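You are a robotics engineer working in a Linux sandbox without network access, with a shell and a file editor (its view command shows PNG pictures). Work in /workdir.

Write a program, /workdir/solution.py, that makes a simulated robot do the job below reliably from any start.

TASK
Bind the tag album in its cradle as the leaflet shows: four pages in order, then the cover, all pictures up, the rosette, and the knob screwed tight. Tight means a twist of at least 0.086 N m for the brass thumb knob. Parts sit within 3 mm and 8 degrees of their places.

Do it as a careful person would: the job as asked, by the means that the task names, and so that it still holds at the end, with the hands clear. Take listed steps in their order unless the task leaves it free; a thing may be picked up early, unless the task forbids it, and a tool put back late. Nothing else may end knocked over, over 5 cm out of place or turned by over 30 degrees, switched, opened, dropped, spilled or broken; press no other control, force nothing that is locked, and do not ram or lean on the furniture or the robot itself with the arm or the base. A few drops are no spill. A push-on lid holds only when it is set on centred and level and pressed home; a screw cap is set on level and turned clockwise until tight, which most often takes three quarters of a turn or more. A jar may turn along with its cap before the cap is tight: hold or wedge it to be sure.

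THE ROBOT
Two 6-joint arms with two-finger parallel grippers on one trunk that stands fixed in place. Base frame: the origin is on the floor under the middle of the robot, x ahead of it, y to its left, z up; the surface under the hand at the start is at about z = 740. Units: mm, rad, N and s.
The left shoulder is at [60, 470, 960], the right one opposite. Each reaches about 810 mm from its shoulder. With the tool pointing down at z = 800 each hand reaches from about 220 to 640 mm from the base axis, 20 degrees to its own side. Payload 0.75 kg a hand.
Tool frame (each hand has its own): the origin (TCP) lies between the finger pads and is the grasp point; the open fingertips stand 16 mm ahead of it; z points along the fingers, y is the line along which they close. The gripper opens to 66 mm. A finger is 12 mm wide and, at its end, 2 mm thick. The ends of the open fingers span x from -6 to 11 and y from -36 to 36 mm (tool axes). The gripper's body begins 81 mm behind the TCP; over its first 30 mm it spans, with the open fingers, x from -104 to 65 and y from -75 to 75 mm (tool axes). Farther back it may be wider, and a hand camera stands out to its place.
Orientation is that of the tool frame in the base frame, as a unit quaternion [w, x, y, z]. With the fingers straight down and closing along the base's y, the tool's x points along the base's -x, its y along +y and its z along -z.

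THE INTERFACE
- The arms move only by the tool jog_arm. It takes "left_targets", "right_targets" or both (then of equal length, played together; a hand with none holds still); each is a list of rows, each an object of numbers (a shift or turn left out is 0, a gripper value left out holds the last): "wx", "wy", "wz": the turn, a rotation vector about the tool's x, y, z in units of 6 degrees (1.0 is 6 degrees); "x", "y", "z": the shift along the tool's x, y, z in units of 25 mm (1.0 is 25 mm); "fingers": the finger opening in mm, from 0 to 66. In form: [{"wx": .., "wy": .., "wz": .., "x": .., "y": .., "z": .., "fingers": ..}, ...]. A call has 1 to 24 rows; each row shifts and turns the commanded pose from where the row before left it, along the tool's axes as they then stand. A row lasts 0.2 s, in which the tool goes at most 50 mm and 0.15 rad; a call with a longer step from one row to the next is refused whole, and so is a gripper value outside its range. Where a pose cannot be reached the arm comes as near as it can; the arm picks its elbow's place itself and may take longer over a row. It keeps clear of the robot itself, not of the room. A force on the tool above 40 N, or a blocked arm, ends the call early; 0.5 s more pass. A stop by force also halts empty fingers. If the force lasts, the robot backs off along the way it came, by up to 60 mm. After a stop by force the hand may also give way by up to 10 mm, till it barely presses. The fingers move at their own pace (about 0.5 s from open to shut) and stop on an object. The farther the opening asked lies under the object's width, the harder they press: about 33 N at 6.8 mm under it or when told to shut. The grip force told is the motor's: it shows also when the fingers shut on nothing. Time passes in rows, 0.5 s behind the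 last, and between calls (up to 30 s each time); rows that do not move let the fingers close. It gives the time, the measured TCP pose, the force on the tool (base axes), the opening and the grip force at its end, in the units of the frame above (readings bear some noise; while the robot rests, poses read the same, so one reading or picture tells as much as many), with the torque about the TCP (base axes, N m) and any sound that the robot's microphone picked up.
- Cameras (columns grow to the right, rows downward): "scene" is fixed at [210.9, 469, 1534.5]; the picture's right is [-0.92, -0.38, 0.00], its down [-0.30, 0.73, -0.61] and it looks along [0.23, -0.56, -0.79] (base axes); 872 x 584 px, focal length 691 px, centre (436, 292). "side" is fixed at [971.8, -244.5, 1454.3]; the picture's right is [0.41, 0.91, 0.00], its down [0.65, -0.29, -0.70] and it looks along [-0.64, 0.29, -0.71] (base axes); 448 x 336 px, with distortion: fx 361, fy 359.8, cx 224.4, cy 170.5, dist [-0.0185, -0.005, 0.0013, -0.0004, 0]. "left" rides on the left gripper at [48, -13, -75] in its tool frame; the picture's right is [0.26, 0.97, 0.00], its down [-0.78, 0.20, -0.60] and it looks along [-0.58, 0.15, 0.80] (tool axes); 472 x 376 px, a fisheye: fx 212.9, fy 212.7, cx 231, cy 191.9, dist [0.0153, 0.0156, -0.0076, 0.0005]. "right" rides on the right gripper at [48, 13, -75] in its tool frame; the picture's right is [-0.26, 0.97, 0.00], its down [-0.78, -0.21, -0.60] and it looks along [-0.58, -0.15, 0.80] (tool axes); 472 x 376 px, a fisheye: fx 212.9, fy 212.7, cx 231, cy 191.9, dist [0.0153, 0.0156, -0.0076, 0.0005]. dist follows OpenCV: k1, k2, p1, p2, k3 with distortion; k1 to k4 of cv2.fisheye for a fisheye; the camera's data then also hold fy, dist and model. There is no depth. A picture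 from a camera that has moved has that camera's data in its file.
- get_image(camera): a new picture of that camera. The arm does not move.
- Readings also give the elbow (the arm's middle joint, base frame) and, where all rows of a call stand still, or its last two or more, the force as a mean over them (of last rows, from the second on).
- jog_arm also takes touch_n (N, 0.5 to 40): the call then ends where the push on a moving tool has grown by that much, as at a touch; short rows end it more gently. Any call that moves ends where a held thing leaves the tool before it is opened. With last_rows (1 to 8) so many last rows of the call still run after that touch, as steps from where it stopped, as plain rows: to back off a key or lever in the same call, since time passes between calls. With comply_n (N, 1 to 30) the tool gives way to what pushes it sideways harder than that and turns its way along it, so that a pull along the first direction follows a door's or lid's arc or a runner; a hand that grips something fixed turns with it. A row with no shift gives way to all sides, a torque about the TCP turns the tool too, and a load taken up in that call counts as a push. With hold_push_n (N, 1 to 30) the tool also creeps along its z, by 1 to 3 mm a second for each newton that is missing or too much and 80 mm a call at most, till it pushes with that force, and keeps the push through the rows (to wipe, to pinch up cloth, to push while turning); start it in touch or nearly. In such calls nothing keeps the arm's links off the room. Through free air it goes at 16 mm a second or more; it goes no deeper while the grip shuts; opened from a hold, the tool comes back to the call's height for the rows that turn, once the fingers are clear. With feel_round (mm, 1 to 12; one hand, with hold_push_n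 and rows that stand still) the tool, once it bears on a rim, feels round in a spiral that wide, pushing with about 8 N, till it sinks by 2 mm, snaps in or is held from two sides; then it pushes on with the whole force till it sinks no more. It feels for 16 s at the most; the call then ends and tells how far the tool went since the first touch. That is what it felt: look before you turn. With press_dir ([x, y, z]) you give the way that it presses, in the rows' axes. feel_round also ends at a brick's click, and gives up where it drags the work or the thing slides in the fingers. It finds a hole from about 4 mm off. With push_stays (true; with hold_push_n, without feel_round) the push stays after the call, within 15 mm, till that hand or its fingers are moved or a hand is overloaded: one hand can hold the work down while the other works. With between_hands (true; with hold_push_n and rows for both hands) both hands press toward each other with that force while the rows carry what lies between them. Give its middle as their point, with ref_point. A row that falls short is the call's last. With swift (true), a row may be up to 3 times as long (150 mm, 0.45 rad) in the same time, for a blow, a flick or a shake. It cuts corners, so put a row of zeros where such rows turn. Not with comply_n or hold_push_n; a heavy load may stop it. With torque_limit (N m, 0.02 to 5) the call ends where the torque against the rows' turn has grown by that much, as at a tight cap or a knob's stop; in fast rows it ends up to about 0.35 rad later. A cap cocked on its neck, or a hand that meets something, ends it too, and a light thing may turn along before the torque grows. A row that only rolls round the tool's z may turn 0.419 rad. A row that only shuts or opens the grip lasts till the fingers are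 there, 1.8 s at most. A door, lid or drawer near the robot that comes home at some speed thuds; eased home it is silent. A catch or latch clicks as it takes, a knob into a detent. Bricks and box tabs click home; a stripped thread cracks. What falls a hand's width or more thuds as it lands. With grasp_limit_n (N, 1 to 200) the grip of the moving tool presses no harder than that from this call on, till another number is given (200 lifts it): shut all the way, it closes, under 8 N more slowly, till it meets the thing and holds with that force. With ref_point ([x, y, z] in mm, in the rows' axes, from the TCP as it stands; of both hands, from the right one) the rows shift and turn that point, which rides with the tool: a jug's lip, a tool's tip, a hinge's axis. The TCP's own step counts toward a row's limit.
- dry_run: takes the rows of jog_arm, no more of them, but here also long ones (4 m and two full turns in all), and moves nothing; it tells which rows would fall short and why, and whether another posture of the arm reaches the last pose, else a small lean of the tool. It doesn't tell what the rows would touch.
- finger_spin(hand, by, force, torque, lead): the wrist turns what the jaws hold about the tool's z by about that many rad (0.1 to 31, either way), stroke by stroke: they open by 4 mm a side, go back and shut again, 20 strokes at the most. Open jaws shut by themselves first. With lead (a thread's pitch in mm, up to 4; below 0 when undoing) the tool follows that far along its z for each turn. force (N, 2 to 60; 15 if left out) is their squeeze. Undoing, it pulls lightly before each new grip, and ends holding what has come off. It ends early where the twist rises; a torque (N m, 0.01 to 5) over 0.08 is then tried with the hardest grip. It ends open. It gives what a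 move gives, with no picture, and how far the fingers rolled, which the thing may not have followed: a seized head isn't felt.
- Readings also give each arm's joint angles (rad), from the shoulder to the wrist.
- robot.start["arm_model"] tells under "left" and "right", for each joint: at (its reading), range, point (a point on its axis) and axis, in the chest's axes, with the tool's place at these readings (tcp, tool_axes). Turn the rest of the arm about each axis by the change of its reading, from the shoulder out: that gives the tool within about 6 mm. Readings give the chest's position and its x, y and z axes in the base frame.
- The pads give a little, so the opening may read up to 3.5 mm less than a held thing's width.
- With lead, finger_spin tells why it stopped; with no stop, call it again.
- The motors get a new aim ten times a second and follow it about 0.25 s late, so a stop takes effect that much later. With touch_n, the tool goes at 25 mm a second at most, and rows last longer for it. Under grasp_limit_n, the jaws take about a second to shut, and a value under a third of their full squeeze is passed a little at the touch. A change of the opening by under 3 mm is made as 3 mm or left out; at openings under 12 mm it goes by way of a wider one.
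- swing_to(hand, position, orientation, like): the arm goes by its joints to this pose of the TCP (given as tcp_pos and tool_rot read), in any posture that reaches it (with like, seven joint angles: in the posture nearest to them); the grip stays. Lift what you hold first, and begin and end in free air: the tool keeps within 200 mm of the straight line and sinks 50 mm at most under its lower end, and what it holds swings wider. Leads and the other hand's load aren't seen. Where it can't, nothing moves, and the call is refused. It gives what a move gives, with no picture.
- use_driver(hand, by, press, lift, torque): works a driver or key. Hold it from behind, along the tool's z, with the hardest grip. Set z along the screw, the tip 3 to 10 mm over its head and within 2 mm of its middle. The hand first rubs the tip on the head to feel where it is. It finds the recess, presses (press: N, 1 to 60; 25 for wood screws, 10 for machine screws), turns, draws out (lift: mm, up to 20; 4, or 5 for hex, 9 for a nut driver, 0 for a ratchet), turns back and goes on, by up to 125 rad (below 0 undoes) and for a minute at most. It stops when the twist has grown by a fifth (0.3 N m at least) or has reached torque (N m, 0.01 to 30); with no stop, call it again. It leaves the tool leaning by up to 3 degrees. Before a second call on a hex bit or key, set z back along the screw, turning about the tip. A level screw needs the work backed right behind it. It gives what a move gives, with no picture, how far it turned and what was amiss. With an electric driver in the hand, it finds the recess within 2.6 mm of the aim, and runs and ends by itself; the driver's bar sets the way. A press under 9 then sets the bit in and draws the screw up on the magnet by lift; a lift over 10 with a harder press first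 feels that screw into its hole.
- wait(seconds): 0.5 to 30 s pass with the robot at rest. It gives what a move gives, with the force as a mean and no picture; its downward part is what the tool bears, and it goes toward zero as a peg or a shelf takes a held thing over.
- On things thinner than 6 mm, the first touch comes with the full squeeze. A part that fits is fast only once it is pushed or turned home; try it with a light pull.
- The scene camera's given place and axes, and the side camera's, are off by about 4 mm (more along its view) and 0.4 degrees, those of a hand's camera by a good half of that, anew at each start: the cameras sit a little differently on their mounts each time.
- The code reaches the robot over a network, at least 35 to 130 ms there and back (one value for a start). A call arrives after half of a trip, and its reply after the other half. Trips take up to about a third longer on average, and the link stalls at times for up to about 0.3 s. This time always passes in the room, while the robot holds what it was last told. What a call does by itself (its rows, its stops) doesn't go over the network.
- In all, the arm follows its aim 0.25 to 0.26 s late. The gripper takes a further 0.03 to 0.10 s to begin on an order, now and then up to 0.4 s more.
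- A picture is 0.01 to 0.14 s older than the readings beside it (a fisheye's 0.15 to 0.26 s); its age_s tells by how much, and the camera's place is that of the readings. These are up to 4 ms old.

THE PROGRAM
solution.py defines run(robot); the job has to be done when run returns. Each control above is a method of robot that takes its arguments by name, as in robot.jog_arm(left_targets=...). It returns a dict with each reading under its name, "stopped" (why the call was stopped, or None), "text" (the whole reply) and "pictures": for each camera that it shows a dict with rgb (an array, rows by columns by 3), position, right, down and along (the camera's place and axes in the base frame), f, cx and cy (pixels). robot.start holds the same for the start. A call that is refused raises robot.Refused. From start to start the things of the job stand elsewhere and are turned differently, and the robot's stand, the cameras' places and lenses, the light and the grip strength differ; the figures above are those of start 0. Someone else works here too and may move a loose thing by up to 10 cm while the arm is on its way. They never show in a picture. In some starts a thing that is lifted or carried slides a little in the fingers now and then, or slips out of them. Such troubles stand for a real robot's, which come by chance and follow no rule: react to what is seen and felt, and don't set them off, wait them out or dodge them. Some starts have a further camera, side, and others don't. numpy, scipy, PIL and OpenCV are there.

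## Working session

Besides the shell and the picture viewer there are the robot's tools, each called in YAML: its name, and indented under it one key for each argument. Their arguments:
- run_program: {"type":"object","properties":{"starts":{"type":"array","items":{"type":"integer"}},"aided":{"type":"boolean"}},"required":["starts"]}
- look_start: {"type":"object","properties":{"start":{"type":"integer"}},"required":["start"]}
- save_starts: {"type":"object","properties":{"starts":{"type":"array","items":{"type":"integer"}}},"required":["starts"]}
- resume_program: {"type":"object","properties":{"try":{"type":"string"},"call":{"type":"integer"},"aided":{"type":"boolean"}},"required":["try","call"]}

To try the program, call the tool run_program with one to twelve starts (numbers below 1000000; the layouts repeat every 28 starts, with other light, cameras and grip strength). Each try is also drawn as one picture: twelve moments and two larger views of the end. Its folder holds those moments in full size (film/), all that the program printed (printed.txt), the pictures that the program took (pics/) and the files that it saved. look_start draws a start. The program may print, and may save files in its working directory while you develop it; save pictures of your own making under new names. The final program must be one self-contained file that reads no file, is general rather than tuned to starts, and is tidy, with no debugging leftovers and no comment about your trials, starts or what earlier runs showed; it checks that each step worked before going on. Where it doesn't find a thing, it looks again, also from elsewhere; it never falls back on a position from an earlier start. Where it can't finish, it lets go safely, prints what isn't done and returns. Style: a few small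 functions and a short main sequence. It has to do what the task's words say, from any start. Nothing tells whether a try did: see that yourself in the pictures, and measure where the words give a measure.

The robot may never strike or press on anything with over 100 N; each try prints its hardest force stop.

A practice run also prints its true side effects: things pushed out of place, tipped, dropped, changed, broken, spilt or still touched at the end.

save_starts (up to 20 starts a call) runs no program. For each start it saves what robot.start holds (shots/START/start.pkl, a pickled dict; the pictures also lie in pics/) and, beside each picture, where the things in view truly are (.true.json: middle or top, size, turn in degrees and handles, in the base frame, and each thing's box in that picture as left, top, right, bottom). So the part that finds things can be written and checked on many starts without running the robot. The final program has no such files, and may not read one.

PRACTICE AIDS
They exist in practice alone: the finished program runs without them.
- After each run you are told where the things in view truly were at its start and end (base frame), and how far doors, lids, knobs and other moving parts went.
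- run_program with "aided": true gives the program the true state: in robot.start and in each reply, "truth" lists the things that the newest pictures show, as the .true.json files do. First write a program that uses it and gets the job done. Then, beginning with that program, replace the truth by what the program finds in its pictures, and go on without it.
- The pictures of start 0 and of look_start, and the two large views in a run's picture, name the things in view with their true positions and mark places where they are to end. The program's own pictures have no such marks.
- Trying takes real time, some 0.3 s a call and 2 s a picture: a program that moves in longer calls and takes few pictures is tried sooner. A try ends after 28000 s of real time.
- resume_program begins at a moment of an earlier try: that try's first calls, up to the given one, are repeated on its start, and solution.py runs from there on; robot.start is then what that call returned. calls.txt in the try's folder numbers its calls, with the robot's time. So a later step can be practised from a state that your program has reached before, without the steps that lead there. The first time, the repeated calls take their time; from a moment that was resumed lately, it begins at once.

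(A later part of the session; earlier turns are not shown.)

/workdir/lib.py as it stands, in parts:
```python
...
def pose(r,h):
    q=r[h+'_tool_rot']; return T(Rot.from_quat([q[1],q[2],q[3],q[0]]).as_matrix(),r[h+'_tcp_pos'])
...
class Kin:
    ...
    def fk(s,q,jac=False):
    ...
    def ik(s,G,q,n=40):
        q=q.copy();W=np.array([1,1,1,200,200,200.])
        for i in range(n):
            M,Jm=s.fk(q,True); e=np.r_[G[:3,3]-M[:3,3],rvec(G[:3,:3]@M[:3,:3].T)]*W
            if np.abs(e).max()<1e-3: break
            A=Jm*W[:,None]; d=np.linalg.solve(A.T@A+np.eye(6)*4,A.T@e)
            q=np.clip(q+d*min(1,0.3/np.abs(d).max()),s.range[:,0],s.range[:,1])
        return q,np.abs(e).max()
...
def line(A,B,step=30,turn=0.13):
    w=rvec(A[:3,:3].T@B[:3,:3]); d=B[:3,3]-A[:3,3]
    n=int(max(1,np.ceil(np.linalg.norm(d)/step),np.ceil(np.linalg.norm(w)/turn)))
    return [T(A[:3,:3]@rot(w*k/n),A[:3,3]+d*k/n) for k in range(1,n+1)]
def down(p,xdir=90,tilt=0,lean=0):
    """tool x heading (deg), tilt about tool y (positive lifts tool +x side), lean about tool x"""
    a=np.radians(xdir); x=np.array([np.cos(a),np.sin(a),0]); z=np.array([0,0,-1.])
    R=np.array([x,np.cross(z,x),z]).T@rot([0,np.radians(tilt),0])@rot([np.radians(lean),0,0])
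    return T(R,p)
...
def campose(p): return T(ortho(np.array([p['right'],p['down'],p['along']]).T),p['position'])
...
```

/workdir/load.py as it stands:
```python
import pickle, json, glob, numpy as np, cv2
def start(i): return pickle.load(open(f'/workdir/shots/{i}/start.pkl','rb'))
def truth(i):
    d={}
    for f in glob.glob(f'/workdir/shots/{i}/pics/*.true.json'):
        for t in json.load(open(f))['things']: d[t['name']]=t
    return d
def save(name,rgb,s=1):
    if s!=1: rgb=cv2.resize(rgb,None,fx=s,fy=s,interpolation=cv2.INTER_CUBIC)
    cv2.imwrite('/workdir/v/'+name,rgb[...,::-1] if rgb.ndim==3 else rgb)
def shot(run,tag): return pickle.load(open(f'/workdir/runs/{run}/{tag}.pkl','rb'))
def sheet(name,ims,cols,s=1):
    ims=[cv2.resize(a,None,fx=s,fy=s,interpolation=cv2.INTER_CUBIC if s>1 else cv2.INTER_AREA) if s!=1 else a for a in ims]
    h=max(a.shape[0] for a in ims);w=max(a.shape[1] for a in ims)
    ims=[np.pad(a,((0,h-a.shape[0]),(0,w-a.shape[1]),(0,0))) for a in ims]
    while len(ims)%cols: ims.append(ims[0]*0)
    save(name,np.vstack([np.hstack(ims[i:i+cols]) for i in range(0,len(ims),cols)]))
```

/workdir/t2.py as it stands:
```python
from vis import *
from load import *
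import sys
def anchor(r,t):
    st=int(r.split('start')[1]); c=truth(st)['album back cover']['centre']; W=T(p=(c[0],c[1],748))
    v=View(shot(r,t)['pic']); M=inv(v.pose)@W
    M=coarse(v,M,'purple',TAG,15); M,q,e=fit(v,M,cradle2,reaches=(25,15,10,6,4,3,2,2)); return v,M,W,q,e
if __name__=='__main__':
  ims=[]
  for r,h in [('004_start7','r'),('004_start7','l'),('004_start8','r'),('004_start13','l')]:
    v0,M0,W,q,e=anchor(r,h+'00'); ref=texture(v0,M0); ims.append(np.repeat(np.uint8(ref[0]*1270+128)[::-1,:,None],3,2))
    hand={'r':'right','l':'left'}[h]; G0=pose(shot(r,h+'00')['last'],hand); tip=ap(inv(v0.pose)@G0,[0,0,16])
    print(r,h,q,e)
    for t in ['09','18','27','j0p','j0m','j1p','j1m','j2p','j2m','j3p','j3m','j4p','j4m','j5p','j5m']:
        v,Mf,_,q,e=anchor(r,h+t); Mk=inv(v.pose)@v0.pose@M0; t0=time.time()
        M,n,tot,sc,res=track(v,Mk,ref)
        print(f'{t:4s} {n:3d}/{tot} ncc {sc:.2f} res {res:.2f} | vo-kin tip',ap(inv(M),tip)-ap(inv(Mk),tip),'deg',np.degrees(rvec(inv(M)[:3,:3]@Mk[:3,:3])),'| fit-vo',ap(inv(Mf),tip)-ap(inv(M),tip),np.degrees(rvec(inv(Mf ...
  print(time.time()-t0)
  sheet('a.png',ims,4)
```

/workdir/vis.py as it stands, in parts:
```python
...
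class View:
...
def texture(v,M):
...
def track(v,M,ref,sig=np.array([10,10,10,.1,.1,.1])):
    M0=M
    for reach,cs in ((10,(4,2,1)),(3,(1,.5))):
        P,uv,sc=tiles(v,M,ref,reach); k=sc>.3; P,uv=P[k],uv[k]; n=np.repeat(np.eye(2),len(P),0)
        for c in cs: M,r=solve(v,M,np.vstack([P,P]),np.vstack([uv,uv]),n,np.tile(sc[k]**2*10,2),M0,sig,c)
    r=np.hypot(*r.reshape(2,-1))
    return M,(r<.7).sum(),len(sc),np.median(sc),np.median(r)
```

```bash
cd /workdir; cat > t5.py <<'E'
from t2 import *
np.set_printoptions(formatter={'float':lambda v:f'{v:6.1f}'})
for r,h,a in [('004_start7','r','27'),('004_start13','l','00')]:
    st=start(int(r.split('start')[1])); hand={'r':'right','l':'left'}[h]; k=Kin(st,hand)
    v0,M0,W,q,e=anchor(r,h+a); ref=texture(v0,M0); mount=inv(pose(st,hand))@campose(st['pictures'][hand]); base=None
    for t in [f'{i:02d}' for i in range(0,36,3)]+['j0p','j0m','j1p','j1m','j2p','j2m','j3p','j3m','j4p','j4m','j5p','j5m','w45','w0','w66']:
        d=shot(r,h+t); v=View(d['pic']); Mk=inv(v.pose)@v0.pose@M0
        M,n,tot,sc,res=track(v,Mk,ref);M,n,tot,sc,res=track(v,M,ref)
        qr=np.array(d['last'][hand+'_joint angles'])[J]
        qm=k.ik(v.pose@inv(mount),qr)[0]; ql=k.ik(W@inv(M)@inv(mount),qr)[0]; qc=k.ik(d['cmd'],qr)[0]
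        if base is None: base=qc; print(r,h)
        print(f'{t:4s} {n:3d}',(qc-base)[:1]*1000,'cmd-motor',(qc-qm)*1000,'motor-link',(qm-ql)*1000)
E
python3 t5.py
```

```text
004_start7 r
00   167 [   0.0] cmd-motor [  -4.9    8.5   -7.5   -0.8   -7.7   -0.1] motor-link [  -4.2   21.0  -34.4  -22.8   74.4    4.0]
03   159 [  12.0] cmd-motor [  -0.4   -3.7    4.5    5.6   -1.2   -3.3] motor-link [  -3.6   20.9  -34.2  -23.7   76.0    5.6]
06   154 [  24.0] cmd-motor [  -0.4  -15.1   10.4    3.7   -1.6   -2.0] motor-link [  -4.6   20.8  -33.1  -19.1   79.4    2.9]
09   148 [  36.0] cmd-motor [  -2.2  -25.6   10.8    5.7   -0.6   -6.2] motor-link [  -3.7   20.6  -33.2  -23.6   79.1    7.1]
12   148 [  32.0] cmd-motor [  -6.0  -21.3    6.0    1.2   -7.1  -11.8] motor-link [  -6.3   21.0  -34.7  -22.5   73.3    3.4]
15   151 [  20.0] cmd-motor [  -5.0   -9.6    3.6    0.2  -11.4   -9.1] motor-link [  -5.3   21.4  -35.6  -22.7   75.3    3.3]
18   156 [   8.0] cmd-motor [  -8.1    1.9    1.7    7.4   -9.3  -11.9] motor-link [  -4.4   21.3  -35.8  -29.6   71.8    6.6]
21   168 [  -4.0] cmd-motor [  -7.3    7.4    0.6    2.2   -7.6   -9.8] motor-link [  -6.3   21.8  -36.1  -23.6   73.5    1.6]
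24   182 [ -16.0] cmd-motor [  -7.2    7.3   -2.6   -0.5   -6.0   -5.8] motor-link [  -4.3   21.1  -34.3  -24.4   68.3    2.6]
27   200 [ -28.0] cmd-motor [  -6.8    5.8   -2.2    2.8   -6.9   -5.6] motor-link [  -4.3   25.2  -42.8  -29.4   76.4    4.6]
30   195 [ -20.0] cmd-motor [  -2.9   -3.5    7.0    6.6   -4.9   -8.7] motor-link [  -2.8   22.2  -36.2  -22.3   78.2    6.7]
33   178 [  -8.0] cmd-motor [   0.4  -13.9    4.3    3.3    0.1   -3.1] motor-link [  -3.7   21.0  -33.8  -20.9   79.6    5.5]
j0p  158 [   0.0] cmd-motor [  -6.9  -20.7    7.3   -0.4   -3.0   -4.6] motor-link [  -6.0   20.9  -34.9  -23.2   75.5    4.2]
j0m  170 [  -0.0] cmd-motor [  -1.6  -20.1    6.7   -0.9   -2.0   -4.2] motor-link [   5.4   20.5  -34.3  -22.2   75.4    3.6]
j1p  158 [   0.0] cmd-motor [  -3.2  -25.2    7.7    1.5   -8.0   -8.6] motor-link [  -4.3   21.5  -35.9  -24.4   75.8    4.4]
j1m  170 [   0.0] cmd-motor [  -3.3   -4.4    7.5    2.5   -7.0   -6.7] motor-link [  -4.3   21.2  -34.6  -20.0   73.6    2.1]
j2p  162 [   0.0] cmd-motor [  -3.4   -3.7  -11.3    1.0   -6.7   -4.1] motor-link [  -4.4   21.0  -38.4  -20.6   73.8    1.9]
j2m  169 [   0.0] cmd-motor [  -3.3   -5.1   18.1    2.8   -8.9   -5.7] motor-link [  -4.3   21.0  -22.4  -22.1   72.1    2.6]
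j3p  162 [  -0.0] cmd-motor [  -3.8   -5.3   16.1   -1.9   -9.6   -7.7] motor-link [  -4.0   21.6  -35.8  -42.7   76.1    4.2]
j3m  174 [   0.0] cmd-motor [  -4.3   -4.8    7.9    7.8   -5.0   -8.0] motor-link [  -3.8   21.0  -33.9   -1.5   74.8    5.5]
j4p  161 [   0.0] cmd-motor [  -4.5   -5.0    6.2    4.6  -12.3   -8.0] motor-link [  -4.0   21.3  -34.6  -23.0   55.1    5.0]
j4m    0 [   0.0] cmd-motor [  -4.5   -6.0    8.2    3.7   -3.3  -10.0] motor-link [  -4.7   24.0  -40.3  -28.7   75.7    5.5]
j5p  162 [   0.0] cmd-motor [  -4.3   -4.9    6.7    2.5   -6.9  -12.1] motor-link [  -4.2   21.1  -35.0  -24.4   78.1  -14.2]
j5m  170 [  -0.0] cmd-motor [  -4.4   -5.1    6.7   -1.4   -6.2    2.5] motor-link [  -4.1   20.9  -33.8  -18.4   71.9   17.2]
w45  157 [   0.0] cmd-motor [  -4.3   -5.3    7.2    1.6   -6.8   -4.8] motor-link [  -4.2   21.2  -35.0  -22.7   75.2    4.2]
w0   138 [   0.0] cmd-motor [  -3.9   -4.8    5.5    1.9   -4.9   -3.9] motor-link [  -4.9   20.3  -33.2  -21.7   74.3    2.3]
w66  169 [   0.0] cmd-motor [  -4.5   -6.0    6.6    0.0   -3.9    0.2] motor-link [  -3.8   21.4  -35.3  -23.1   74.6    4.5]
004_start13 l
00   167 [   0.0] cmd-motor [  -0.3   -3.8   16.0    0.2  -13.4  -10.1] motor-link [ -30.6   -1.1   -6.1  104.3   13.1   47.6]
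03   156 [  12.0] cmd-motor [   1.3  -15.9   13.8   -0.2   -3.9    2.5] motor-link [ -30.6   -1.7   -5.0  104.9   14.9   50.0]
06   147 [  24.0] cmd-motor [   3.1  -26.2   17.8   -2.7   -7.1    7.4] motor-link [ -30.3   -2.7   -4.3  104.3   13.4   47.8]
09   140 [  36.0] cmd-motor [   1.5  -32.9    1.6   -1.8   -2.5    2.0] motor-link [ -31.4   -3.0   -2.9  104.9   19.5   47.3]
12   141 [  32.0] cmd-motor [  -2.3  -28.7    5.5   -5.6  -13.6   -5.1] motor-link [ -32.0   -0.7   -7.4  104.0   14.4   47.1]
15   146 [  20.0] cmd-motor [  -1.5  -15.0    5.0   -7.5   -9.7   -3.9] motor-link [ -31.3   -2.3  -11.3  104.3   12.9   47.3]
18   155 [   8.0] cmd-motor [  -4.2   -3.7   -0.8   -4.0  -10.5   -7.5] motor-link [ -31.5   -1.8   -5.2  103.9   13.0   47.1]
21   167 [  -4.0] cmd-motor [  -1.6    4.1    0.8   -5.9   -2.3    0.8] motor-link [ -30.9   -1.3   -4.8  102.3    8.7   47.2]
24   156 [ -16.0] cmd-motor [  -2.2    7.5   -6.3   -7.6   -7.1   -1.4] motor-link [ -31.0   -0.8   -5.5  104.2   12.5   47.7]
27   145 [ -28.0] cmd-motor [  -1.1   -0.7    6.7  -10.9  -13.8   -2.6] motor-link [ -31.5    1.2   -8.0  104.5   13.2   46.8]
30   149 [ -20.0] cmd-motor [   1.4   -9.7   16.2   -3.0  -11.8    1.2] motor-link [ -30.2   -0.7   -6.3  104.6   12.8   47.8]
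33   151 [  -8.0] cmd-motor [   1.9  -18.6    7.8    0.5   -0.8    6.4] motor-link [ -30.1   -2.9   -3.2  105.1   16.4   47.9]
j0p  149 [  -0.0] cmd-motor [  -1.8  -27.1    7.3   -5.2   -4.1    1.5] motor-link [ -36.2   -1.3   -6.0  104.6   13.6   47.0]
j0m  151 [  -0.0] cmd-motor [   3.7  -26.5    7.1   -4.9   -4.6    2.0] motor-link [ -27.0   -1.0   -6.9  104.1   14.4   47.5]
j1p  148 [  -0.0] cmd-motor [   2.7  -25.3    3.3   -6.1   -3.8    1.9] motor-link [ -30.7   -2.8   -4.0  104.3   12.7   47.6]
j1m  159 [  -0.0] cmd-motor [   2.4  -12.8    7.6   -3.8  -10.9    1.6] motor-link [ -30.8   -1.7   -5.9  104.4   13.4   47.3]
j2p  151 [  -0.0] cmd-motor [   2.3  -10.6   -1.5   -5.7   -6.5    1.7] motor-link [ -30.8   -3.8   -7.4  104.5   12.9   47.2]
j2m  158 [  -0.0] cmd-motor [   2.0  -13.2    8.6   -1.8   -5.5    1.7] motor-link [ -31.1   -0.6    2.4  104.9    9.4   46.7]
j3p  158 [  -0.0] cmd-motor [   2.0  -12.5    6.8  -10.5   -8.3    1.6] motor-link [ -31.2   -1.4   -6.5   97.8   14.0   47.2]
j3m  154 [  -0.0] cmd-motor [   1.6  -11.5    1.1   -2.0   -6.6    4.2] motor-link [ -30.8   -2.9   -2.7  117.5   12.8   46.9]
j4p  151 [  -0.0] cmd-motor [   1.5  -12.7    5.8   -6.5  -14.1    3.9] motor-link [ -30.9   -1.0   -6.3  104.5   -1.8   47.1]
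j4m  156 [  -0.0] cmd-motor [   1.4  -12.5    4.0   -2.8    3.4    2.1] motor-link [ -30.6   -0.6   -6.9  103.9   16.7   47.8]
j5p  158 [   0.0] cmd-motor [   1.2  -12.1    6.6   -2.3  -11.0   -5.6] motor-link [ -30.4   -0.9   -7.8  103.7   15.5   40.4]
j5m  156 [  -0.0] cmd-motor [   0.9  -11.0    4.6   -6.6   -6.5   10.0] motor-link [ -30.3   -3.6   -1.8  104.2   10.9   55.4]
w45  142 [  -0.0] cmd-motor [   1.4  -11.7    3.9   -6.1   -1.2    5.9] motor-link [ -30.9   -0.8   -7.3  104.8   14.9   47.4]
w0   118 [  -0.0] cmd-motor [   1.0  -11.3   11.5   -6.0  -14.6    5.7] motor-link [ -30.8   -2.5   -3.5  105.0   12.1   47.3]
w66  160 [  -0.0] cmd-motor [   1.2  -12.1    8.6   -3.1   -6.0    2.4] motor-link [ -31.1   -1.0   -6.3  104.5   13.4   47.0]
numpy/_core/fromnumeric.py:3860: RuntimeWarning: Mean of empty slice.
  return _methods._mean(a, axis=axis, dtype=dtype,
numpy/_core/_methods.py:144: RuntimeWarning: invalid value encountered in scalar divide
  ret = ret.dtype.type(ret / rcount)
```

```bash
cd /workdir; ls; echo; cat load.py; echo ------; cat lib.py
```

```text
__pycache__
lib.py
load.py
m1.py
pics
runs
shots
solution.py
start0
t1.py
t2.py
t3.py
t4.py
t5.py
v
vis.py

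import pickle, json, glob, numpy as np, cv2
def start(i): return pickle.load(open(f'/workdir/shots/{i}/start.pkl','rb'))
def truth(i):
    d={}
    for f in glob.glob(f'/workdir/shots/{i}/pics/*.true.json'):
        for t in json.load(open(f))['things']: d[t['name']]=t
    return d
def save(name,rgb,s=1):
    if s!=1: rgb=cv2.resize(rgb,None,fx=s,fy=s,interpolation=cv2.INTER_CUBIC)
    cv2.imwrite('/workdir/v/'+name,rgb[...,::-1] if rgb.ndim==3 else rgb)
def shot(run,tag): return pickle.load(open(f'/workdir/runs/{run}/{tag}.pkl','rb'))
def sheet(name,ims,cols,s=1):
    ims=[cv2.resize(a,None,fx=s,fy=s,interpolation=cv2.INTER_CUBIC if s>1 else cv2.INTER_AREA) if s!=1 else a for a in ims]
    h=max(a.shape[0] for a in ims);w=max(a.shape[1] for a in ims)
    ims=[np.pad(a,((0,h-a.shape[0]),(0,w-a.shape[1]),(0,0))) for a in ims]
    while len(ims)%cols: ims.append(ims[0]*0)
    save(name,np.vstack([np.hstack(ims[i:i+cols]) for i in range(0,len(ims),cols)]))
------
import numpy as np, pickle, cv2, time
from scipy.spatial.transform import Rotation as Rot
np.set_printoptions(precision=2, suppress=True, linewidth=200)
J=[0,1,3,4,5,6]
def rot(v): return cv2.Rodrigues(np.asarray(v,float))[0]
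def rvec(R): return Rot.from_matrix(R).as_rotvec()
def T(R=np.eye(3),p=(0,0,0)):
    M=np.eye(4); M[:3,:3]=R; M[:3,3]=p; return M
inv=np.linalg.inv
def pose(r,h):
    q=r[h+'_tool_rot']; return T(Rot.from_quat([q[1],q[2],q[3],q[0]]).as_matrix(),r[h+'_tcp_pos'])
def ortho(R):
    u,_,v=np.linalg.svd(R); return u@v
class Kin:
    def __init__(s,start,h):
        m=start['arm_model'][h]; s.at=np.array(m['at'])[J]; s.range=np.array(m['range'])[J]
        c=np.array([0,0,960.])
        s.pt=np.array(m['point'])[J]+c; s.ax=np.array(m['axis'])[J]; s.ax/=np.linalg.norm(s.ax,axis=1)[:,None]
        s.T0=T(ortho(np.array(m['tool_axes']).T),np.array(m['tcp'])+c)
    def fk(s,q,jac=False):
        M=np.eye(4); P=[];A=[]
        for a,p,d in zip(s.ax,s.pt,q-s.at):
            A.append(M[:3,:3]@a);P.append(M[:3,:3]@p+M[:3,3])
            R=rot(a*d); M=M@T(R,p-R@p)
        M=M@s.T0
        if not jac: return M
        A=np.array(A);P=np.array(P)
        return M,np.vstack([np.cross(A,M[:3,3]-P).T,A.T])
    def ik(s,G,q,n=40):
        q=q.copy();W=np.array([1,1,1,200,200,200.])
        for i in range(n):
            M,Jm=s.fk(q,True); e=np.r_[G[:3,3]-M[:3,3],rvec(G[:3,:3]@M[:3,:3].T)]*W
            if np.abs(e).max()<1e-3: break
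            A=Jm*W[:,None]; d=np.linalg.solve(A.T@A+np.eye(6)*4,A.T@e)
            q=np.clip(q+d*min(1,0.3/np.abs(d).max()),s.range[:,0],s.range[:,1])
        return q,np.abs(e).max()
def row(A,B):
    D=inv(A)@B; d=D[:3,3]/25; w=np.degrees(rvec(D[:3,:3]))/6
    return dict(x=float(d[0]),y=float(d[1]),z=float(d[2]),wx=float(w[0]),wy=float(w[1]),wz=float(w[2]))
def line(A,B,step=30,turn=0.13):
    w=rvec(A[:3,:3].T@B[:3,:3]); d=B[:3,3]-A[:3,3]
    n=int(max(1,np.ceil(np.linalg.norm(d)/step),np.ceil(np.linalg.norm(w)/turn)))
    return [T(A[:3,:3]@rot(w*k/n),A[:3,3]+d*k/n) for k in range(1,n+1)]
def down(p,xdir=90,tilt=0,lean=0):
    """tool x heading (deg), tilt about tool y (positive lifts tool +x side), lean about tool x"""
    a=np.radians(xdir); x=np.array([np.cos(a),np.sin(a),0]); z=np.array([0,0,-1.])
    R=np.array([x,np.cross(z,x),z]).T@rot([0,np.radians(tilt),0])@rot([np.radians(lean),0,0])
    return T(R,p)
class Arm:
    def __init__(s,robot,h):
        s.robot=robot;s.h=h;s.k=Kin(robot.start,h);s.r=robot.start;s.cmd=pose(s.r,h);s.shots=[]
    def play(s,poses,fingers=None,**kw):
        for i in range(0,len(poses),24):
            rows=[]
            for B in poses[i:i+24]:
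                rows.append(row(s.cmd,B)); s.cmd=B
                if fingers is not None: rows[-1]['fingers']=fingers
            s.r=s.robot.jog_arm(**{s.h+'_targets':rows},**kw)
            if s.r['stopped']: print('STOPPED',s.r['stopped']); break
        return s.r
    def go(s,G,fingers=None,step=30,**kw): return s.play(line(s.cmd,G,step),fingers,**kw)
    def now(s): return pose(s.r,s.h)
    def q(s): return np.array(s.r[s.h+'_joint angles'])[J]
    def snap(s,tag,cam=None):
        cam=cam or s.h
        r=s.robot.get_image(camera=cam); pic=r['pictures'][cam]
        d={k:v for k,v in r.items() if k not in('text','pictures')}
        pickle.dump(dict(pic=pic,r=d,cmd=s.cmd,last={k:v for k,v in s.r.items() if k not in('text','pictures')}),open(f'{tag}.pkl','wb'))
        return pic
def campose(p): return T(ortho(np.array([p['right'],p['down'],p['along']]).T),p['position'])
def project(p,X):
    x=X[...,0];y=X[...,1];z=X[...,2]; d=p.get('dist')
    if p.get('model')=='fisheye':
        r=np.hypot(x,y)+1e-9; t=np.arctan2(r,z); t2=t*t
        k=t*(1+t2*(d[0]+t2*(d[1]+t2*(d[2]+t2*d[3]))))/r; a,b=x*k,y*k
    else:
        a,b=x/z,y/z
        if d is not None:
            r2=a*a+b*b;k=1+r2*(d[0]+r2*(d[1]+r2*d[4])); a,b=a*k+2*d[2]*a*b+d[3]*(r2+2*a*a),b*k+d[2]*(r2+2*b*b)+2*d[3]*a*b
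    return np.stack([p['f']*a+p['cx'],p.get('fy',p['f'])*b+p['cy']],-1)
def ap(M,X): return np.asarray(X,float)@M[:3,:3].T+M[:3,3]
def exp6(v): return T(rot(v[3:]),v[:3])
def rectify(p,M,xr,yr,z=0,res=0.25):
    X,Y=np.meshgrid(np.arange(*xr,res),np.arange(yr[1],yr[0],-res))
    uv=project(p,ap(M,np.stack([X,Y,X*0+z],-1))).astype(np.float32)
    return cv2.remap(p['rgb'],uv[...,0],uv[...,1],cv2.INTER_CUBIC)
def fineq(k,r,h):
    q=np.array(r[h+'_joint angles'])[J]; G=pose(r,h); M,Jm=k.fk(q,True)
    W=1/np.array([.08]*3+[.0007]*3); e=np.r_[G[:3,3]-M[:3,3],rvec(G[:3,:3]@M[:3,:3].T)]*W; A=Jm*W[:,None]
    return q+np.linalg.solve(A.T@A+np.eye(6)/.0006**2,A.T@e)
def torques(k,q,r,h):
    Jm=k.fk(q,True)[1]; return Jm[:3].T@np.array(r[h+'_force'])/1000+Jm[3:].T@np.array(r[h+'_moment'])
```

```bash
cd /workdir; cat vis.py; echo ------; cat t4.py; echo -----; cat t2.py; echo ----; cat solution.py
```

```text
from lib import *
from scipy.ndimage import map_coordinates
class View:
    def __init__(s,pic):
        s.p=pic; s.pose=campose(pic); s.rgb=pic['rgb']
        a=cv2.GaussianBlur(pic['rgb'].astype(np.float32),(0,0),.6); t=a.sum(2)+30
        s.ch=dict(purple=(a[...,0]+a[...,2]-2*a[...,1])/t*4,warm=(a[...,0]-a[...,2])/t*3,bright=t/400)
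    def px(s,X): return project(s.p,X)
    def at(s,ch,uv): return map_coordinates(s.ch[ch],[uv[...,1],uv[...,0]],order=1,mode='nearest')
    def flat(s,img,M,box,z,res):
        X,Y=np.meshgrid(np.arange(box[0],box[1],res),np.arange(box[2],box[3],res))
        uv=s.px(ap(M,np.stack([X,Y,X*0+z],-1))).astype(np.float32)
        return cv2.remap(img,uv[...,0],uv[...,1],cv2.INTER_LINEAR),uv
def seg(a,b,step=3,margin=1.5):
    a=np.array(a,float);b=np.array(b,float);L=np.linalg.norm(b-a);t=(b-a)/L
    n=max(2,int((L-2*margin)/step)+1); P=a+np.linspace(margin,L-margin,n)[:,None]*t
    return P,np.tile([t[1],-t[0],0],(n,1)),np.tile(t,(n,1))
def cat(parts): return [np.vstack(x) for x in zip(*parts)]
TAG=np.array([(27,-57.5),(27,45.5),(15,57.5),(-15,57.5),(-27,45.5),(-27,-57.5)])
def outline(z=0): 
    C=np.c_[TAG,np.full(6,z)]; return cat([seg(C[i],C[(i+1)%6]) for i in range(6)])
def circle(c,r,n=24):
    a=np.arange(n)*2*np.pi/n; N=np.c_[np.cos(a),np.sin(a),a*0]; return c+r*N,N,np.c_[-N[:,1],N[:,0],a*0]
def rod(eye,xy,r,z0,z1,rt=None,step=1.5):
    d=eye[:2]-xy; D=np.linalg.norm(d); d=np.r_[d/D,0]; e=np.array([-d[1],d[0],0]); out=[]
    for sg in (1,-1):
        n=d*r/D+sg*e*np.sqrt(max(0,1-(r/D)**2)); z=np.arange(z0,z1-1,step)
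        out.append((np.r_[xy,0]+n*r+z[:,None]*[0,0,1],np.tile(n,(len(z),1)),np.tile([0,0,1.],(len(z),1))))
    P,N,Tn=circle(np.r_[xy,z1],rt or r,16); k=N@d<-.3; out.append((P[k],N[k],Tn[k]))
    return cat(out)
def edges(v,M,P,N,Tn,ch,reach,floor):
    uv=v.px(ap(M,P)); t=v.px(ap(M,P+Tn*.1))-uv; n=np.c_[t[:,1],-t[:,0]]; n/=np.linalg.norm(n,axis=1)[:,None]
    n*=np.sign(((v.px(ap(M,P+N*.1))-uv)*n).sum(1))[:,None]
    s=np.arange(-reach-1.5,reach+1.51,.5); tt=np.c_[-n[:,1],n[:,0]]
    prof=sum(v.at(ch,uv[:,None]+s[None,:,None]*n[:,None]+k*tt[:,None]) for k in(-1,0,1))/3
    g=prof[:,:-4]-prof[:,4:]; s=s[2:-2]
    i=np.argmax((g*np.exp(-.5*(s/reach)**2))[:,1:-1],1)+1; k=np.arange(len(i))
    for _ in range(2): i=np.clip(i+(g[k,i+1]>g[k,i])-(g[k,i-1]>g[k,i]).astype(int),1,len(s)-2)
    a,b,c=g[k,i-1],g[k,i],g[k,i+1]
    off=s[i]+.25*np.clip((a-c)/np.minimum(a-2*b+c,-1e-9),-2,2)
    h,w=v.rgb.shape[:2]
    ok=(b>floor)&(b>=a)&(b>=c)&(uv>3).all(1)&(uv<[w-4,h-4]).all(1)
    return uv+off[:,None]*n,n,ok
def solve(v,M,P,uv,n,w,M0,sig,c,it=3):
    for _ in range(it):
        r=((v.px(ap(M,P))-uv)*n).sum(1); Jm=np.empty((len(P),6))
        for j in range(6):
            d=np.zeros(6);d[j]=1e-2 if j<3 else 1e-4
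            Jm[:,j]=(((v.px(ap(M@exp6(d),P))-uv)*n).sum(1)-r)/d[j]
        ww=w/(1+(r/c)**2)**2; D=inv(M0)@M; pr=np.r_[D[:3,3],rvec(D[:3,:3])]
        H=Jm.T@(Jm*ww[:,None])+np.diag(1/sig**2)
        M=M@exp6(-np.linalg.solve(H,Jm.T@(ww*r)+pr/sig**2))
    return M,((v.px(ap(M,P))-uv)*n).sum(1)
def fit(v,M,model,sig=np.array([10,10,10,.1,.1,.1]),reaches=(10,6,4,3,2,2),draw=None):
    M0=M
    for reach in reaches:
        Ps=[];U=[];Ns=[];W=[];tot=0
        for (P,N,Tn),ch,floor,w in model(inv(M)[:3,3]):
            uv,n,ok=edges(v,M,P,N,Tn,ch,reach,floor); Ps.append(P[ok]);U.append(uv[ok]);Ns.append(n[ok]);W.append(np.full(ok.sum(),w));tot+=len(P)
        P,uv,n,w=np.vstack(Ps),np.vstack(U),np.vstack(Ns),np.concatenate(W)
        M,r=solve(v,M,P,uv,n,w,M0,sig,max(1,reach/2))
    if draw is not None:
        im=cv2.resize(v.rgb,None,fx=4,fy=4,interpolation=cv2.INTER_CUBIC)
        for (Q,_,_),*_ in model(inv(M)[:3,3]):
            for p in v.px(ap(M,Q)): cv2.circle(im,tuple(np.int32((p+.5)*4)),1,(255,0,0),-1)
        for p in uv: cv2.circle(im,tuple(np.int32((p+.5)*4)),1,(0,255,0),-1)
        c=np.int32(v.px(ap(M,P)).mean(0)*4); x,y=max(0,c[0]-260),max(0,c[1]-380); draw.append(im[y:y+760,x:x+520])
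    return M,(np.abs(r)<1).sum()/tot,np.sqrt(np.mean(np.minimum(r*r,1)))
POST=np.array([0,44.5])
def cradle(eye):
    return [(outline(15),'purple',.04,1),(rod(eye,POST,2,20,41,1.6),'warm',.05,1)]+[(rod(eye,np.array([x,-40]),3.75,27,36,2.5),'warm',.05,.3) for x in(-31.5,31.5)]
def coarse(v,M,ch,poly,z,R=30):
    res=1.; box=(-70-R,70+R,-70-R,70+R); im,_=v.flat(v.ch[ch],M,box,z,res); best=(-1,)
    for a in np.radians(np.arange(-9,10,3)):
        t=np.zeros((140,140),np.float32); q=poly@rot([0,0,a])[:2,:2].T+70; cv2.fillPoly(t,[np.int32(q*16)],1,shift=4)
        m=cv2.dilate(t,np.ones((13,13))); t=(t-t.sum()/m.sum())*m
        sc=cv2.matchTemplate(im,t,cv2.TM_CCORR); _,mx,_,loc=cv2.minMaxLoc(sc)
        if mx>best[0]: best=(mx,a,loc)
    return M@T(rot([0,0,best[1]]),(best[2][0]-R,best[2][1]-R,0))
def flip(e): return e[0],-e[1],e[2]
BOARD=np.array([(120,-350,0),(120,350,0),(-180,350,0),(-180,-350,0.)])
RIM=flip(cat([seg(BOARD[i],BOARD[(i+1)%4],8,6) for i in range(4)]))
def board(eye): return [(RIM,'warm',.08,.5)]
def cradle2(eye): return board(eye)+[(outline(15),'purple',.04,1)]
RES=.6; BOX=(-170,110,-150,230)
def texture(v,M):
    lum,uv=v.flat(v.rgb.astype(np.float32).mean(2),M,BOX,0,RES)
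    g=lambda ch:cv2.remap(v.ch[ch],uv[...,0],uv[...,1],cv2.INTER_LINEAR,borderValue=9)
    w=cv2.GaussianBlur(g('warm'),(0,0),1.5);p=cv2.GaussianBlur(g('purple'),(0,0),1.5)
    ok=(w<-.08)&(p<.06)&(lum>25)
    w0=np.median(w[ok]);p0=np.median(p[ok])
    ok&=(w<w0+.13)&(np.abs(p-p0)<.1)
    ok=cv2.erode(ok.astype(np.uint8),np.ones((9,9))).astype(np.float32)
    sm=lambda s:cv2.GaussianBlur(lum*ok,(0,0),s)/(cv2.GaussianBlur(ok,(0,0),s)+1e-6)
    lo=sm(3.5)
    return np.clip((sm(1)-lo)/(lo+10),-.1,.1)*ok,ok
def tiles(v,M,ref,reach=8,n=36):
    tex,ok=texture(v,M); rt,rok=ref; out=[]
    both=cv2.blur(ok*rok,(n,n))
    for y in range(reach,tex.shape[0]-n-reach,n*2//3):
        for x in range(reach,tex.shape[1]-n-reach,n*2//3):
            if both[y+n//2,x+n//2]<.7: continue
            sc=cv2.matchTemplate(rt[y-reach:y+n+reach,x-reach:x+n+reach],tex[y:y+n,x:x+n],cv2.TM_CCOEFF_NORMED)
            _,mx,_,(i,j)=cv2.minMaxLoc(sc)
            if 0<i<2*reach and 0<j<2*reach:
                sub=lambda a,b,c:.5*(a-c)/min(a-2*b+c,-1e-9)
                out.append((x+n/2-.5,y+n/2-.5,i-reach+sub(*sc[j,i-1:i+2]),j-reach+sub(*sc[j-1:j+2,i]),mx))
    o=np.array(out); A=np.c_[o[:,:2]*RES+[BOX[0],BOX[2]],o[:,0]*0]
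    return A+np.c_[o[:,2:4]*RES,o[:,0]*0],v.px(ap(M,A)),o[:,4]
def track(v,M,ref,sig=np.array([10,10,10,.1,.1,.1])):
    M0=M
    for reach,cs in ((10,(4,2,1)),(3,(1,.5))):
        P,uv,sc=tiles(v,M,ref,reach); k=sc>.3; P,uv=P[k],uv[k]; n=np.repeat(np.eye(2),len(P),0)
        for c in cs: M,r=solve(v,M,np.vstack([P,P]),np.vstack([uv,uv]),n,np.tile(sc[k]**2*10,2),M0,sig,c)
    r=np.hypot(*r.reshape(2,-1))
    return M,(r<.7).sum(),len(sc),np.median(sc),np.median(r)
------
from vis import *
from load import *
from scipy.optimize import least_squares
obs={'rw66':[(90,238),(118,296),(611,113),(616,185)],'rw45':[(162,218),(188,278),(526,130),(533,203)],'rw22':[(246,198),(272,257),(431,149),None]}
ln={'rw66':[(0,298),(86,480),(760,132),(760,478)],'rw45':[(0,325),(161,480),(760,183),(655,480)],'rw22':[(0,362),(254,480),(760,257),(520,480)]}
d={t:shot('004_start7',t) for t in obs}
C=inv(pose(d['rw66']['last'],'right'))@campose(d['rw66']['pic'])
U=lambda o:(np.array(o)+.5)/4-.5+[140,110]
def f(x):
    out=[]
    for t,o in obs.items():
        w=d[t]['last']['right_gripper_width']; pr=lambda X:project(d[t]['pic'],ap(inv(C),X))
        for k,(sg,c) in enumerate([(-1,0),(-1,1),(1,0),(1,1)]):
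            X=np.array([x[c],x[3]+sg*w/2,x[2]])
            if o[k] is not None: out+=list(pr(X)-U(o[k]))
            L=pr(X+np.linspace(0,70,1400)[:,None]*[x[4+2*c],sg*x[5+2*c],-1]); i=np.argmin(np.linalg.norm(L[:-1]-U(ln[t][k]),axis=1)); tt=L[i+1]-L[i]; e=U(ln[t][k])-L[i]
            out.append((tt[0]*e[1]-tt[1]*e[0])/np.linalg.norm(tt))
    return np.array(out)
s=least_squares(f,[5,-5,16,0,.1,.4,-.2,0],diff_step=1e-3);print(s.x,s.fun)
x=s.x
def fingers(eye,w=66):
    parts=[]
    for sg in (1,-1):
        A=np.array([x[0]-1.8,sg*w/2,16]);B=np.array([x[1]-1.8,sg*w/2,16]); mid=(A+B)/2+[0,0,-8]+np.array([0,sg*1.,0])
        for a,b in ((A,B),(A,A+22*np.array([x[4],sg*x[5],-1])),(B,B+22*np.array([x[6],sg*x[7],-1]))):
            P,_,Tn=seg(a,b,1.2,1.2); n=np.cross(Tn,P-eye); n*=np.sign(((P-mid)*n).sum(1))[:,None]/np.linalg.norm(n,axis=1)[:,None]
            parts.append((P,-n,Tn))
    return [(cat(parts),'bright',.06,1)]
dr=[]
for h in ('left','right'):
    out=[]
    for i in range(20):
        st=start(i); v=View(st['pictures'][h]); M0=inv(v.pose)@pose(st,h)
        M,q,e=fit(v,M0,fingers,sig=np.array([3,3,3,.002,.002,.002]),reaches=(14,10,6,4,3,2),draw=dr); D=inv(M0)@M; out.append(np.r_[D[:3,3],q,e])
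    out=np.array(out); print(h); print(out.T); print(out.mean(0),out.std(0))
sheet('a.png',[a[200:560] for a in dr[:3]+dr[20:23]],3)
-----
from vis import *
from load import *
import sys
def anchor(r,t):
    st=int(r.split('start')[1]); c=truth(st)['album back cover']['centre']; W=T(p=(c[0],c[1],748))
    v=View(shot(r,t)['pic']); M=inv(v.pose)@W
    M=coarse(v,M,'purple',TAG,15); M,q,e=fit(v,M,cradle2,reaches=(25,15,10,6,4,3,2,2)); return v,M,W,q,e
if __name__=='__main__':
  ims=[]
  for r,h in [('004_start7','r'),('004_start7','l'),('004_start8','r'),('004_start13','l')]:
    v0,M0,W,q,e=anchor(r,h+'00'); ref=texture(v0,M0); ims.append(np.repeat(np.uint8(ref[0]*1270+128)[::-1,:,None],3,2))
    hand={'r':'right','l':'left'}[h]; G0=pose(shot(r,h+'00')['last'],hand); tip=ap(inv(v0.pose)@G0,[0,0,16])
    print(r,h,q,e)
    for t in ['09','18','27','j0p','j0m','j1p','j1m','j2p','j2m','j3p','j3m','j4p','j4m','j5p','j5m']:
        v,Mf,_,q,e=anchor(r,h+t); Mk=inv(v.pose)@v0.pose@M0; t0=time.time()
        M,n,tot,sc,res=track(v,Mk,ref)
        print(f'{t:4s} {n:3d}/{tot} ncc {sc:.2f} res {res:.2f} | vo-kin tip',ap(inv(M),tip)-ap(inv(Mk),tip),'deg',np.degrees(rvec(inv(M)[:3,:3]@Mk[:3,:3])),'| fit-vo',ap(inv(Mf),tip)-ap(inv(M),tip),np.degrees(rvec(inv(Mf)[:3,:3]@M[:3,:3])))
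  print(time.time()-t0)
  sheet('a.png',ims,4)
----
import sys; sys.path.insert(0,'/workdir')
from lib import *
def run(robot):
    tr={t['name']:np.array(t['centre']) for t in robot.start['truth']}
    c=tr['album back cover']
    L=Arm(robot,'left');R=Arm(robot,'right')
    log=[]
    L.go(down([300,330,1000],180))
    for A,G in ((R,down(c+(0,-10,70),90,25)),(L,down(c+(0,20,75),90,-12))):
        if A is L: R.go(down([350,-300,950],90))
        A.go(G); q0,e=A.k.ik(G,A.q()); print(q0,e); n=0
        def step(dq,tag=None,rows=1):
            q=q0+dq; A.play([A.k.fk(q)]*rows); f=fineq(A.k,A.r,A.h)
            log.append((A.h,q,f,torques(A.k,f,A.r,A.h),A.r['time_s']))
            if tag: A.snap(tag)
        s=np.array([1,-1,1,1,1,1.])
        ramp=list(np.arange(0,.04,.004))+list(np.arange(.04,-.03,-.004))+list(np.arange(-.028,0.001,.004))
        for i,a in enumerate(ramp): step(s*a, f'{A.h[0]}{i:02d}' if i%3==0 else None)
        for j in range(6):
            for sg in (1,-1):
                d=np.zeros(6); d[j]=sg*(.03 if j<3 else .08); step(d); step(d*0,f'{A.h[0]}j{j}{"pm"[sg<0]}')
        for w in (45,22,0,66):
            A.play([A.cmd]*3,w); A.snap(f'{A.h[0]}w{w}')
    pickle.dump(log,open('log.pkl','wb'))
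```

View /workdir/start0/pics/000_scene.png

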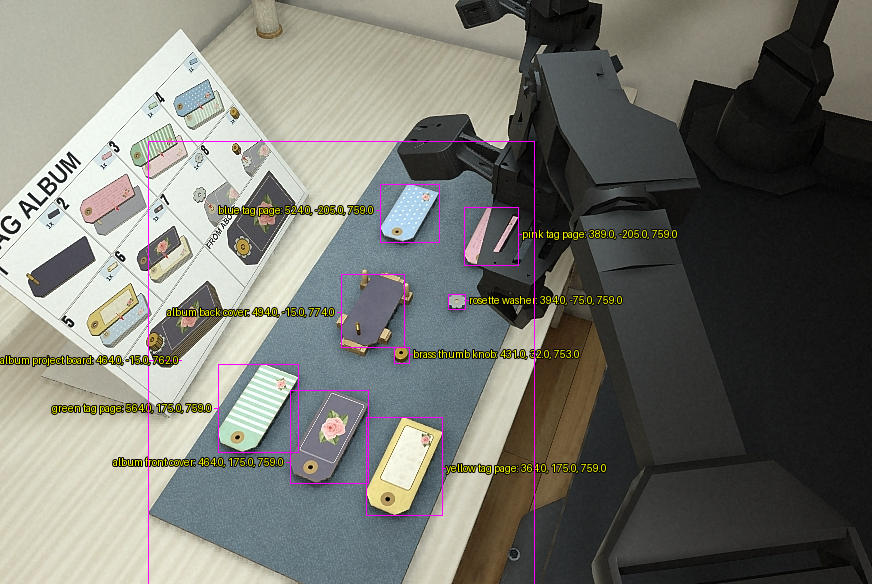

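```bash
cd /workdir; cat > t6.py <<'E'
from lib import *
from load import *
for i in range(20):
    t=truth(i); c=np.array(t['album back cover']['centre']); k=t.get('brass thumb knob')
    print(i,c[:2],None if k is None else np.array(k['centre'])[:2]-c[:2],end=' | ' if i%2==0 else '\n')
st=start(0)
for h in('left','right'):
    k=Kin(st,h); print(h,k.at,k.range.T)
    q0=np.array(st[h+'_joint angles'])[J]
    for p,xd,tl in ([((445,-10,775),90,-12),((445,-10,775),-90,15),((445,-10,775),270,25),((315,180,775),-90,15),((515,180,775),-90,15),((445,35,790),180,0),((445,35,790),90,0),((445,35,790),270,0)] if h=='left' else [((445,-10,775),90,15),((340,-200,775),90,15),((475,-200,775),90,15),((512,-5,790),180,0),((445,-50,790),180,0)]):
        G=down(p,xd,tl); q=q0
        for P in line(k.fk(q0),G): q,e=k.ik(P,q)
        print(p,xd,tl,q,round(e,2))
E
python3 t6.py; ls runs/003_start0 runs/003_start0/film | head -40
```

```text
0 [494. -15.] [-63.  47.] | 1 [ 494. -115.] [-127.   44.]
2 [494. -65.] [-62. -48.] | 3 [494. -15.] [-72.  73.]
4 [544. -15.] [-109.   -2.] | 5 [ 544. -115.] [-90. -11.]
6 [ 494. -115.] [-70.  81.] | 7 [444. -15.] [-56.  83.]
8 [494. -65.] [-3. 86.] | 9 [494. -65.] [-75.  91.]
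10 [444.  35.] [-113.  -15.] | 11 [544.  35.] [-87.   7.]
12 [494. -15.] [-105.  -16.] | 13 [444. -15.] [-19.  94.]
14 [544.  35.] [-18.  89.] | 15 [494. -15.] [-125.   42.]
16 [544. -15.] [-93.  86.] | 17 [444.  35.] [-57.  19.]
18 [544.  35.] [-83.  85.] | 19 [544. -65.] [-9. 91.]
left [1.04 0.2  1.26 0.   1.69 1.04] [[-3.05 -1.82  0.03 -3.05 -1.83 -3.05]
 [ 3.05  1.22  3.11  3.05  2.2   3.05]]
(445, -10, 775) 90 -12 [ 0.85  1.09  0.74  0.15  1.16 -0.77] 0.0
(445, -10, 775) -90 15 [0.84 1.05 0.83 0.2  1.08 2.33] 0.0
(445, -10, 775) 270 25 [0.8  0.96 1.05 0.4  0.85 2.14] 0.0
(315, 180, 775) -90 15 [0.75 0.41 2.11 0.42 0.48 1.96] 0.0
(515, 180, 775) -90 15 [0.48 0.81 1.31 0.29 0.92 1.89] 0.0
(445, 35, 790) 180 0 [0.85 1.04 0.76 0.   1.34 0.85] 0.0
(445, 35, 790) 90 0 [ 0.85  1.04  0.76 -0.    1.34 -0.72] 0.0
(445, 35, 790) 270 0 [0.85 1.04 0.76 0.   1.33 2.42] 0.0
right [ 0.88  0.17  1.42 -0.    1.56  0.88] [[-3.05 -1.82  0.03 -3.05 -1.83 -3.05]
 [ 3.05  1.22  3.11  3.05  2.2   3.05]]
(445, -10, 775) 90 15 [0.81 0.98 0.97 0.21 1.01 2.29] 0.0
(340, -200, 775) 90 15 [0.66 0.42 2.09 0.43 0.51 1.87] 0.0
(475, -200, 775) 90 15 [0.48 0.68 1.57 0.33 0.8  1.84] 0.0
(512, -5, 790) 180 0 [0.8  1.22 0.03 0.   1.69 0.8 ] 87.3
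(445, -50, 790) 180 0 [0.83 0.98 0.88 0.   1.28 0.83] 0.0
runs/003_start0:
calls.txt
film
film.png
l0.pkl
l1.pkl
l2.pkl
l3.pkl
l4.pkl
l5.pkl
l6.pkl
pics
printed.txt
r0.pkl
r1.pkl
r2.pkl
r3.pkl
r4.pkl
r5.pkl
r6.pkl
r7.pkl
r8.pkl
s0.pkl
s1.pkl
solution.py
w0.pkl
w18.pkl
w25.pkl
w54.pkl

runs/003_start0/film:
00_0s.png
01_5s.png
02_5s.png
03_10s.png
04_17s.png
05_23s.png
06_23s.png
07_29s.png
08_33s.png
```

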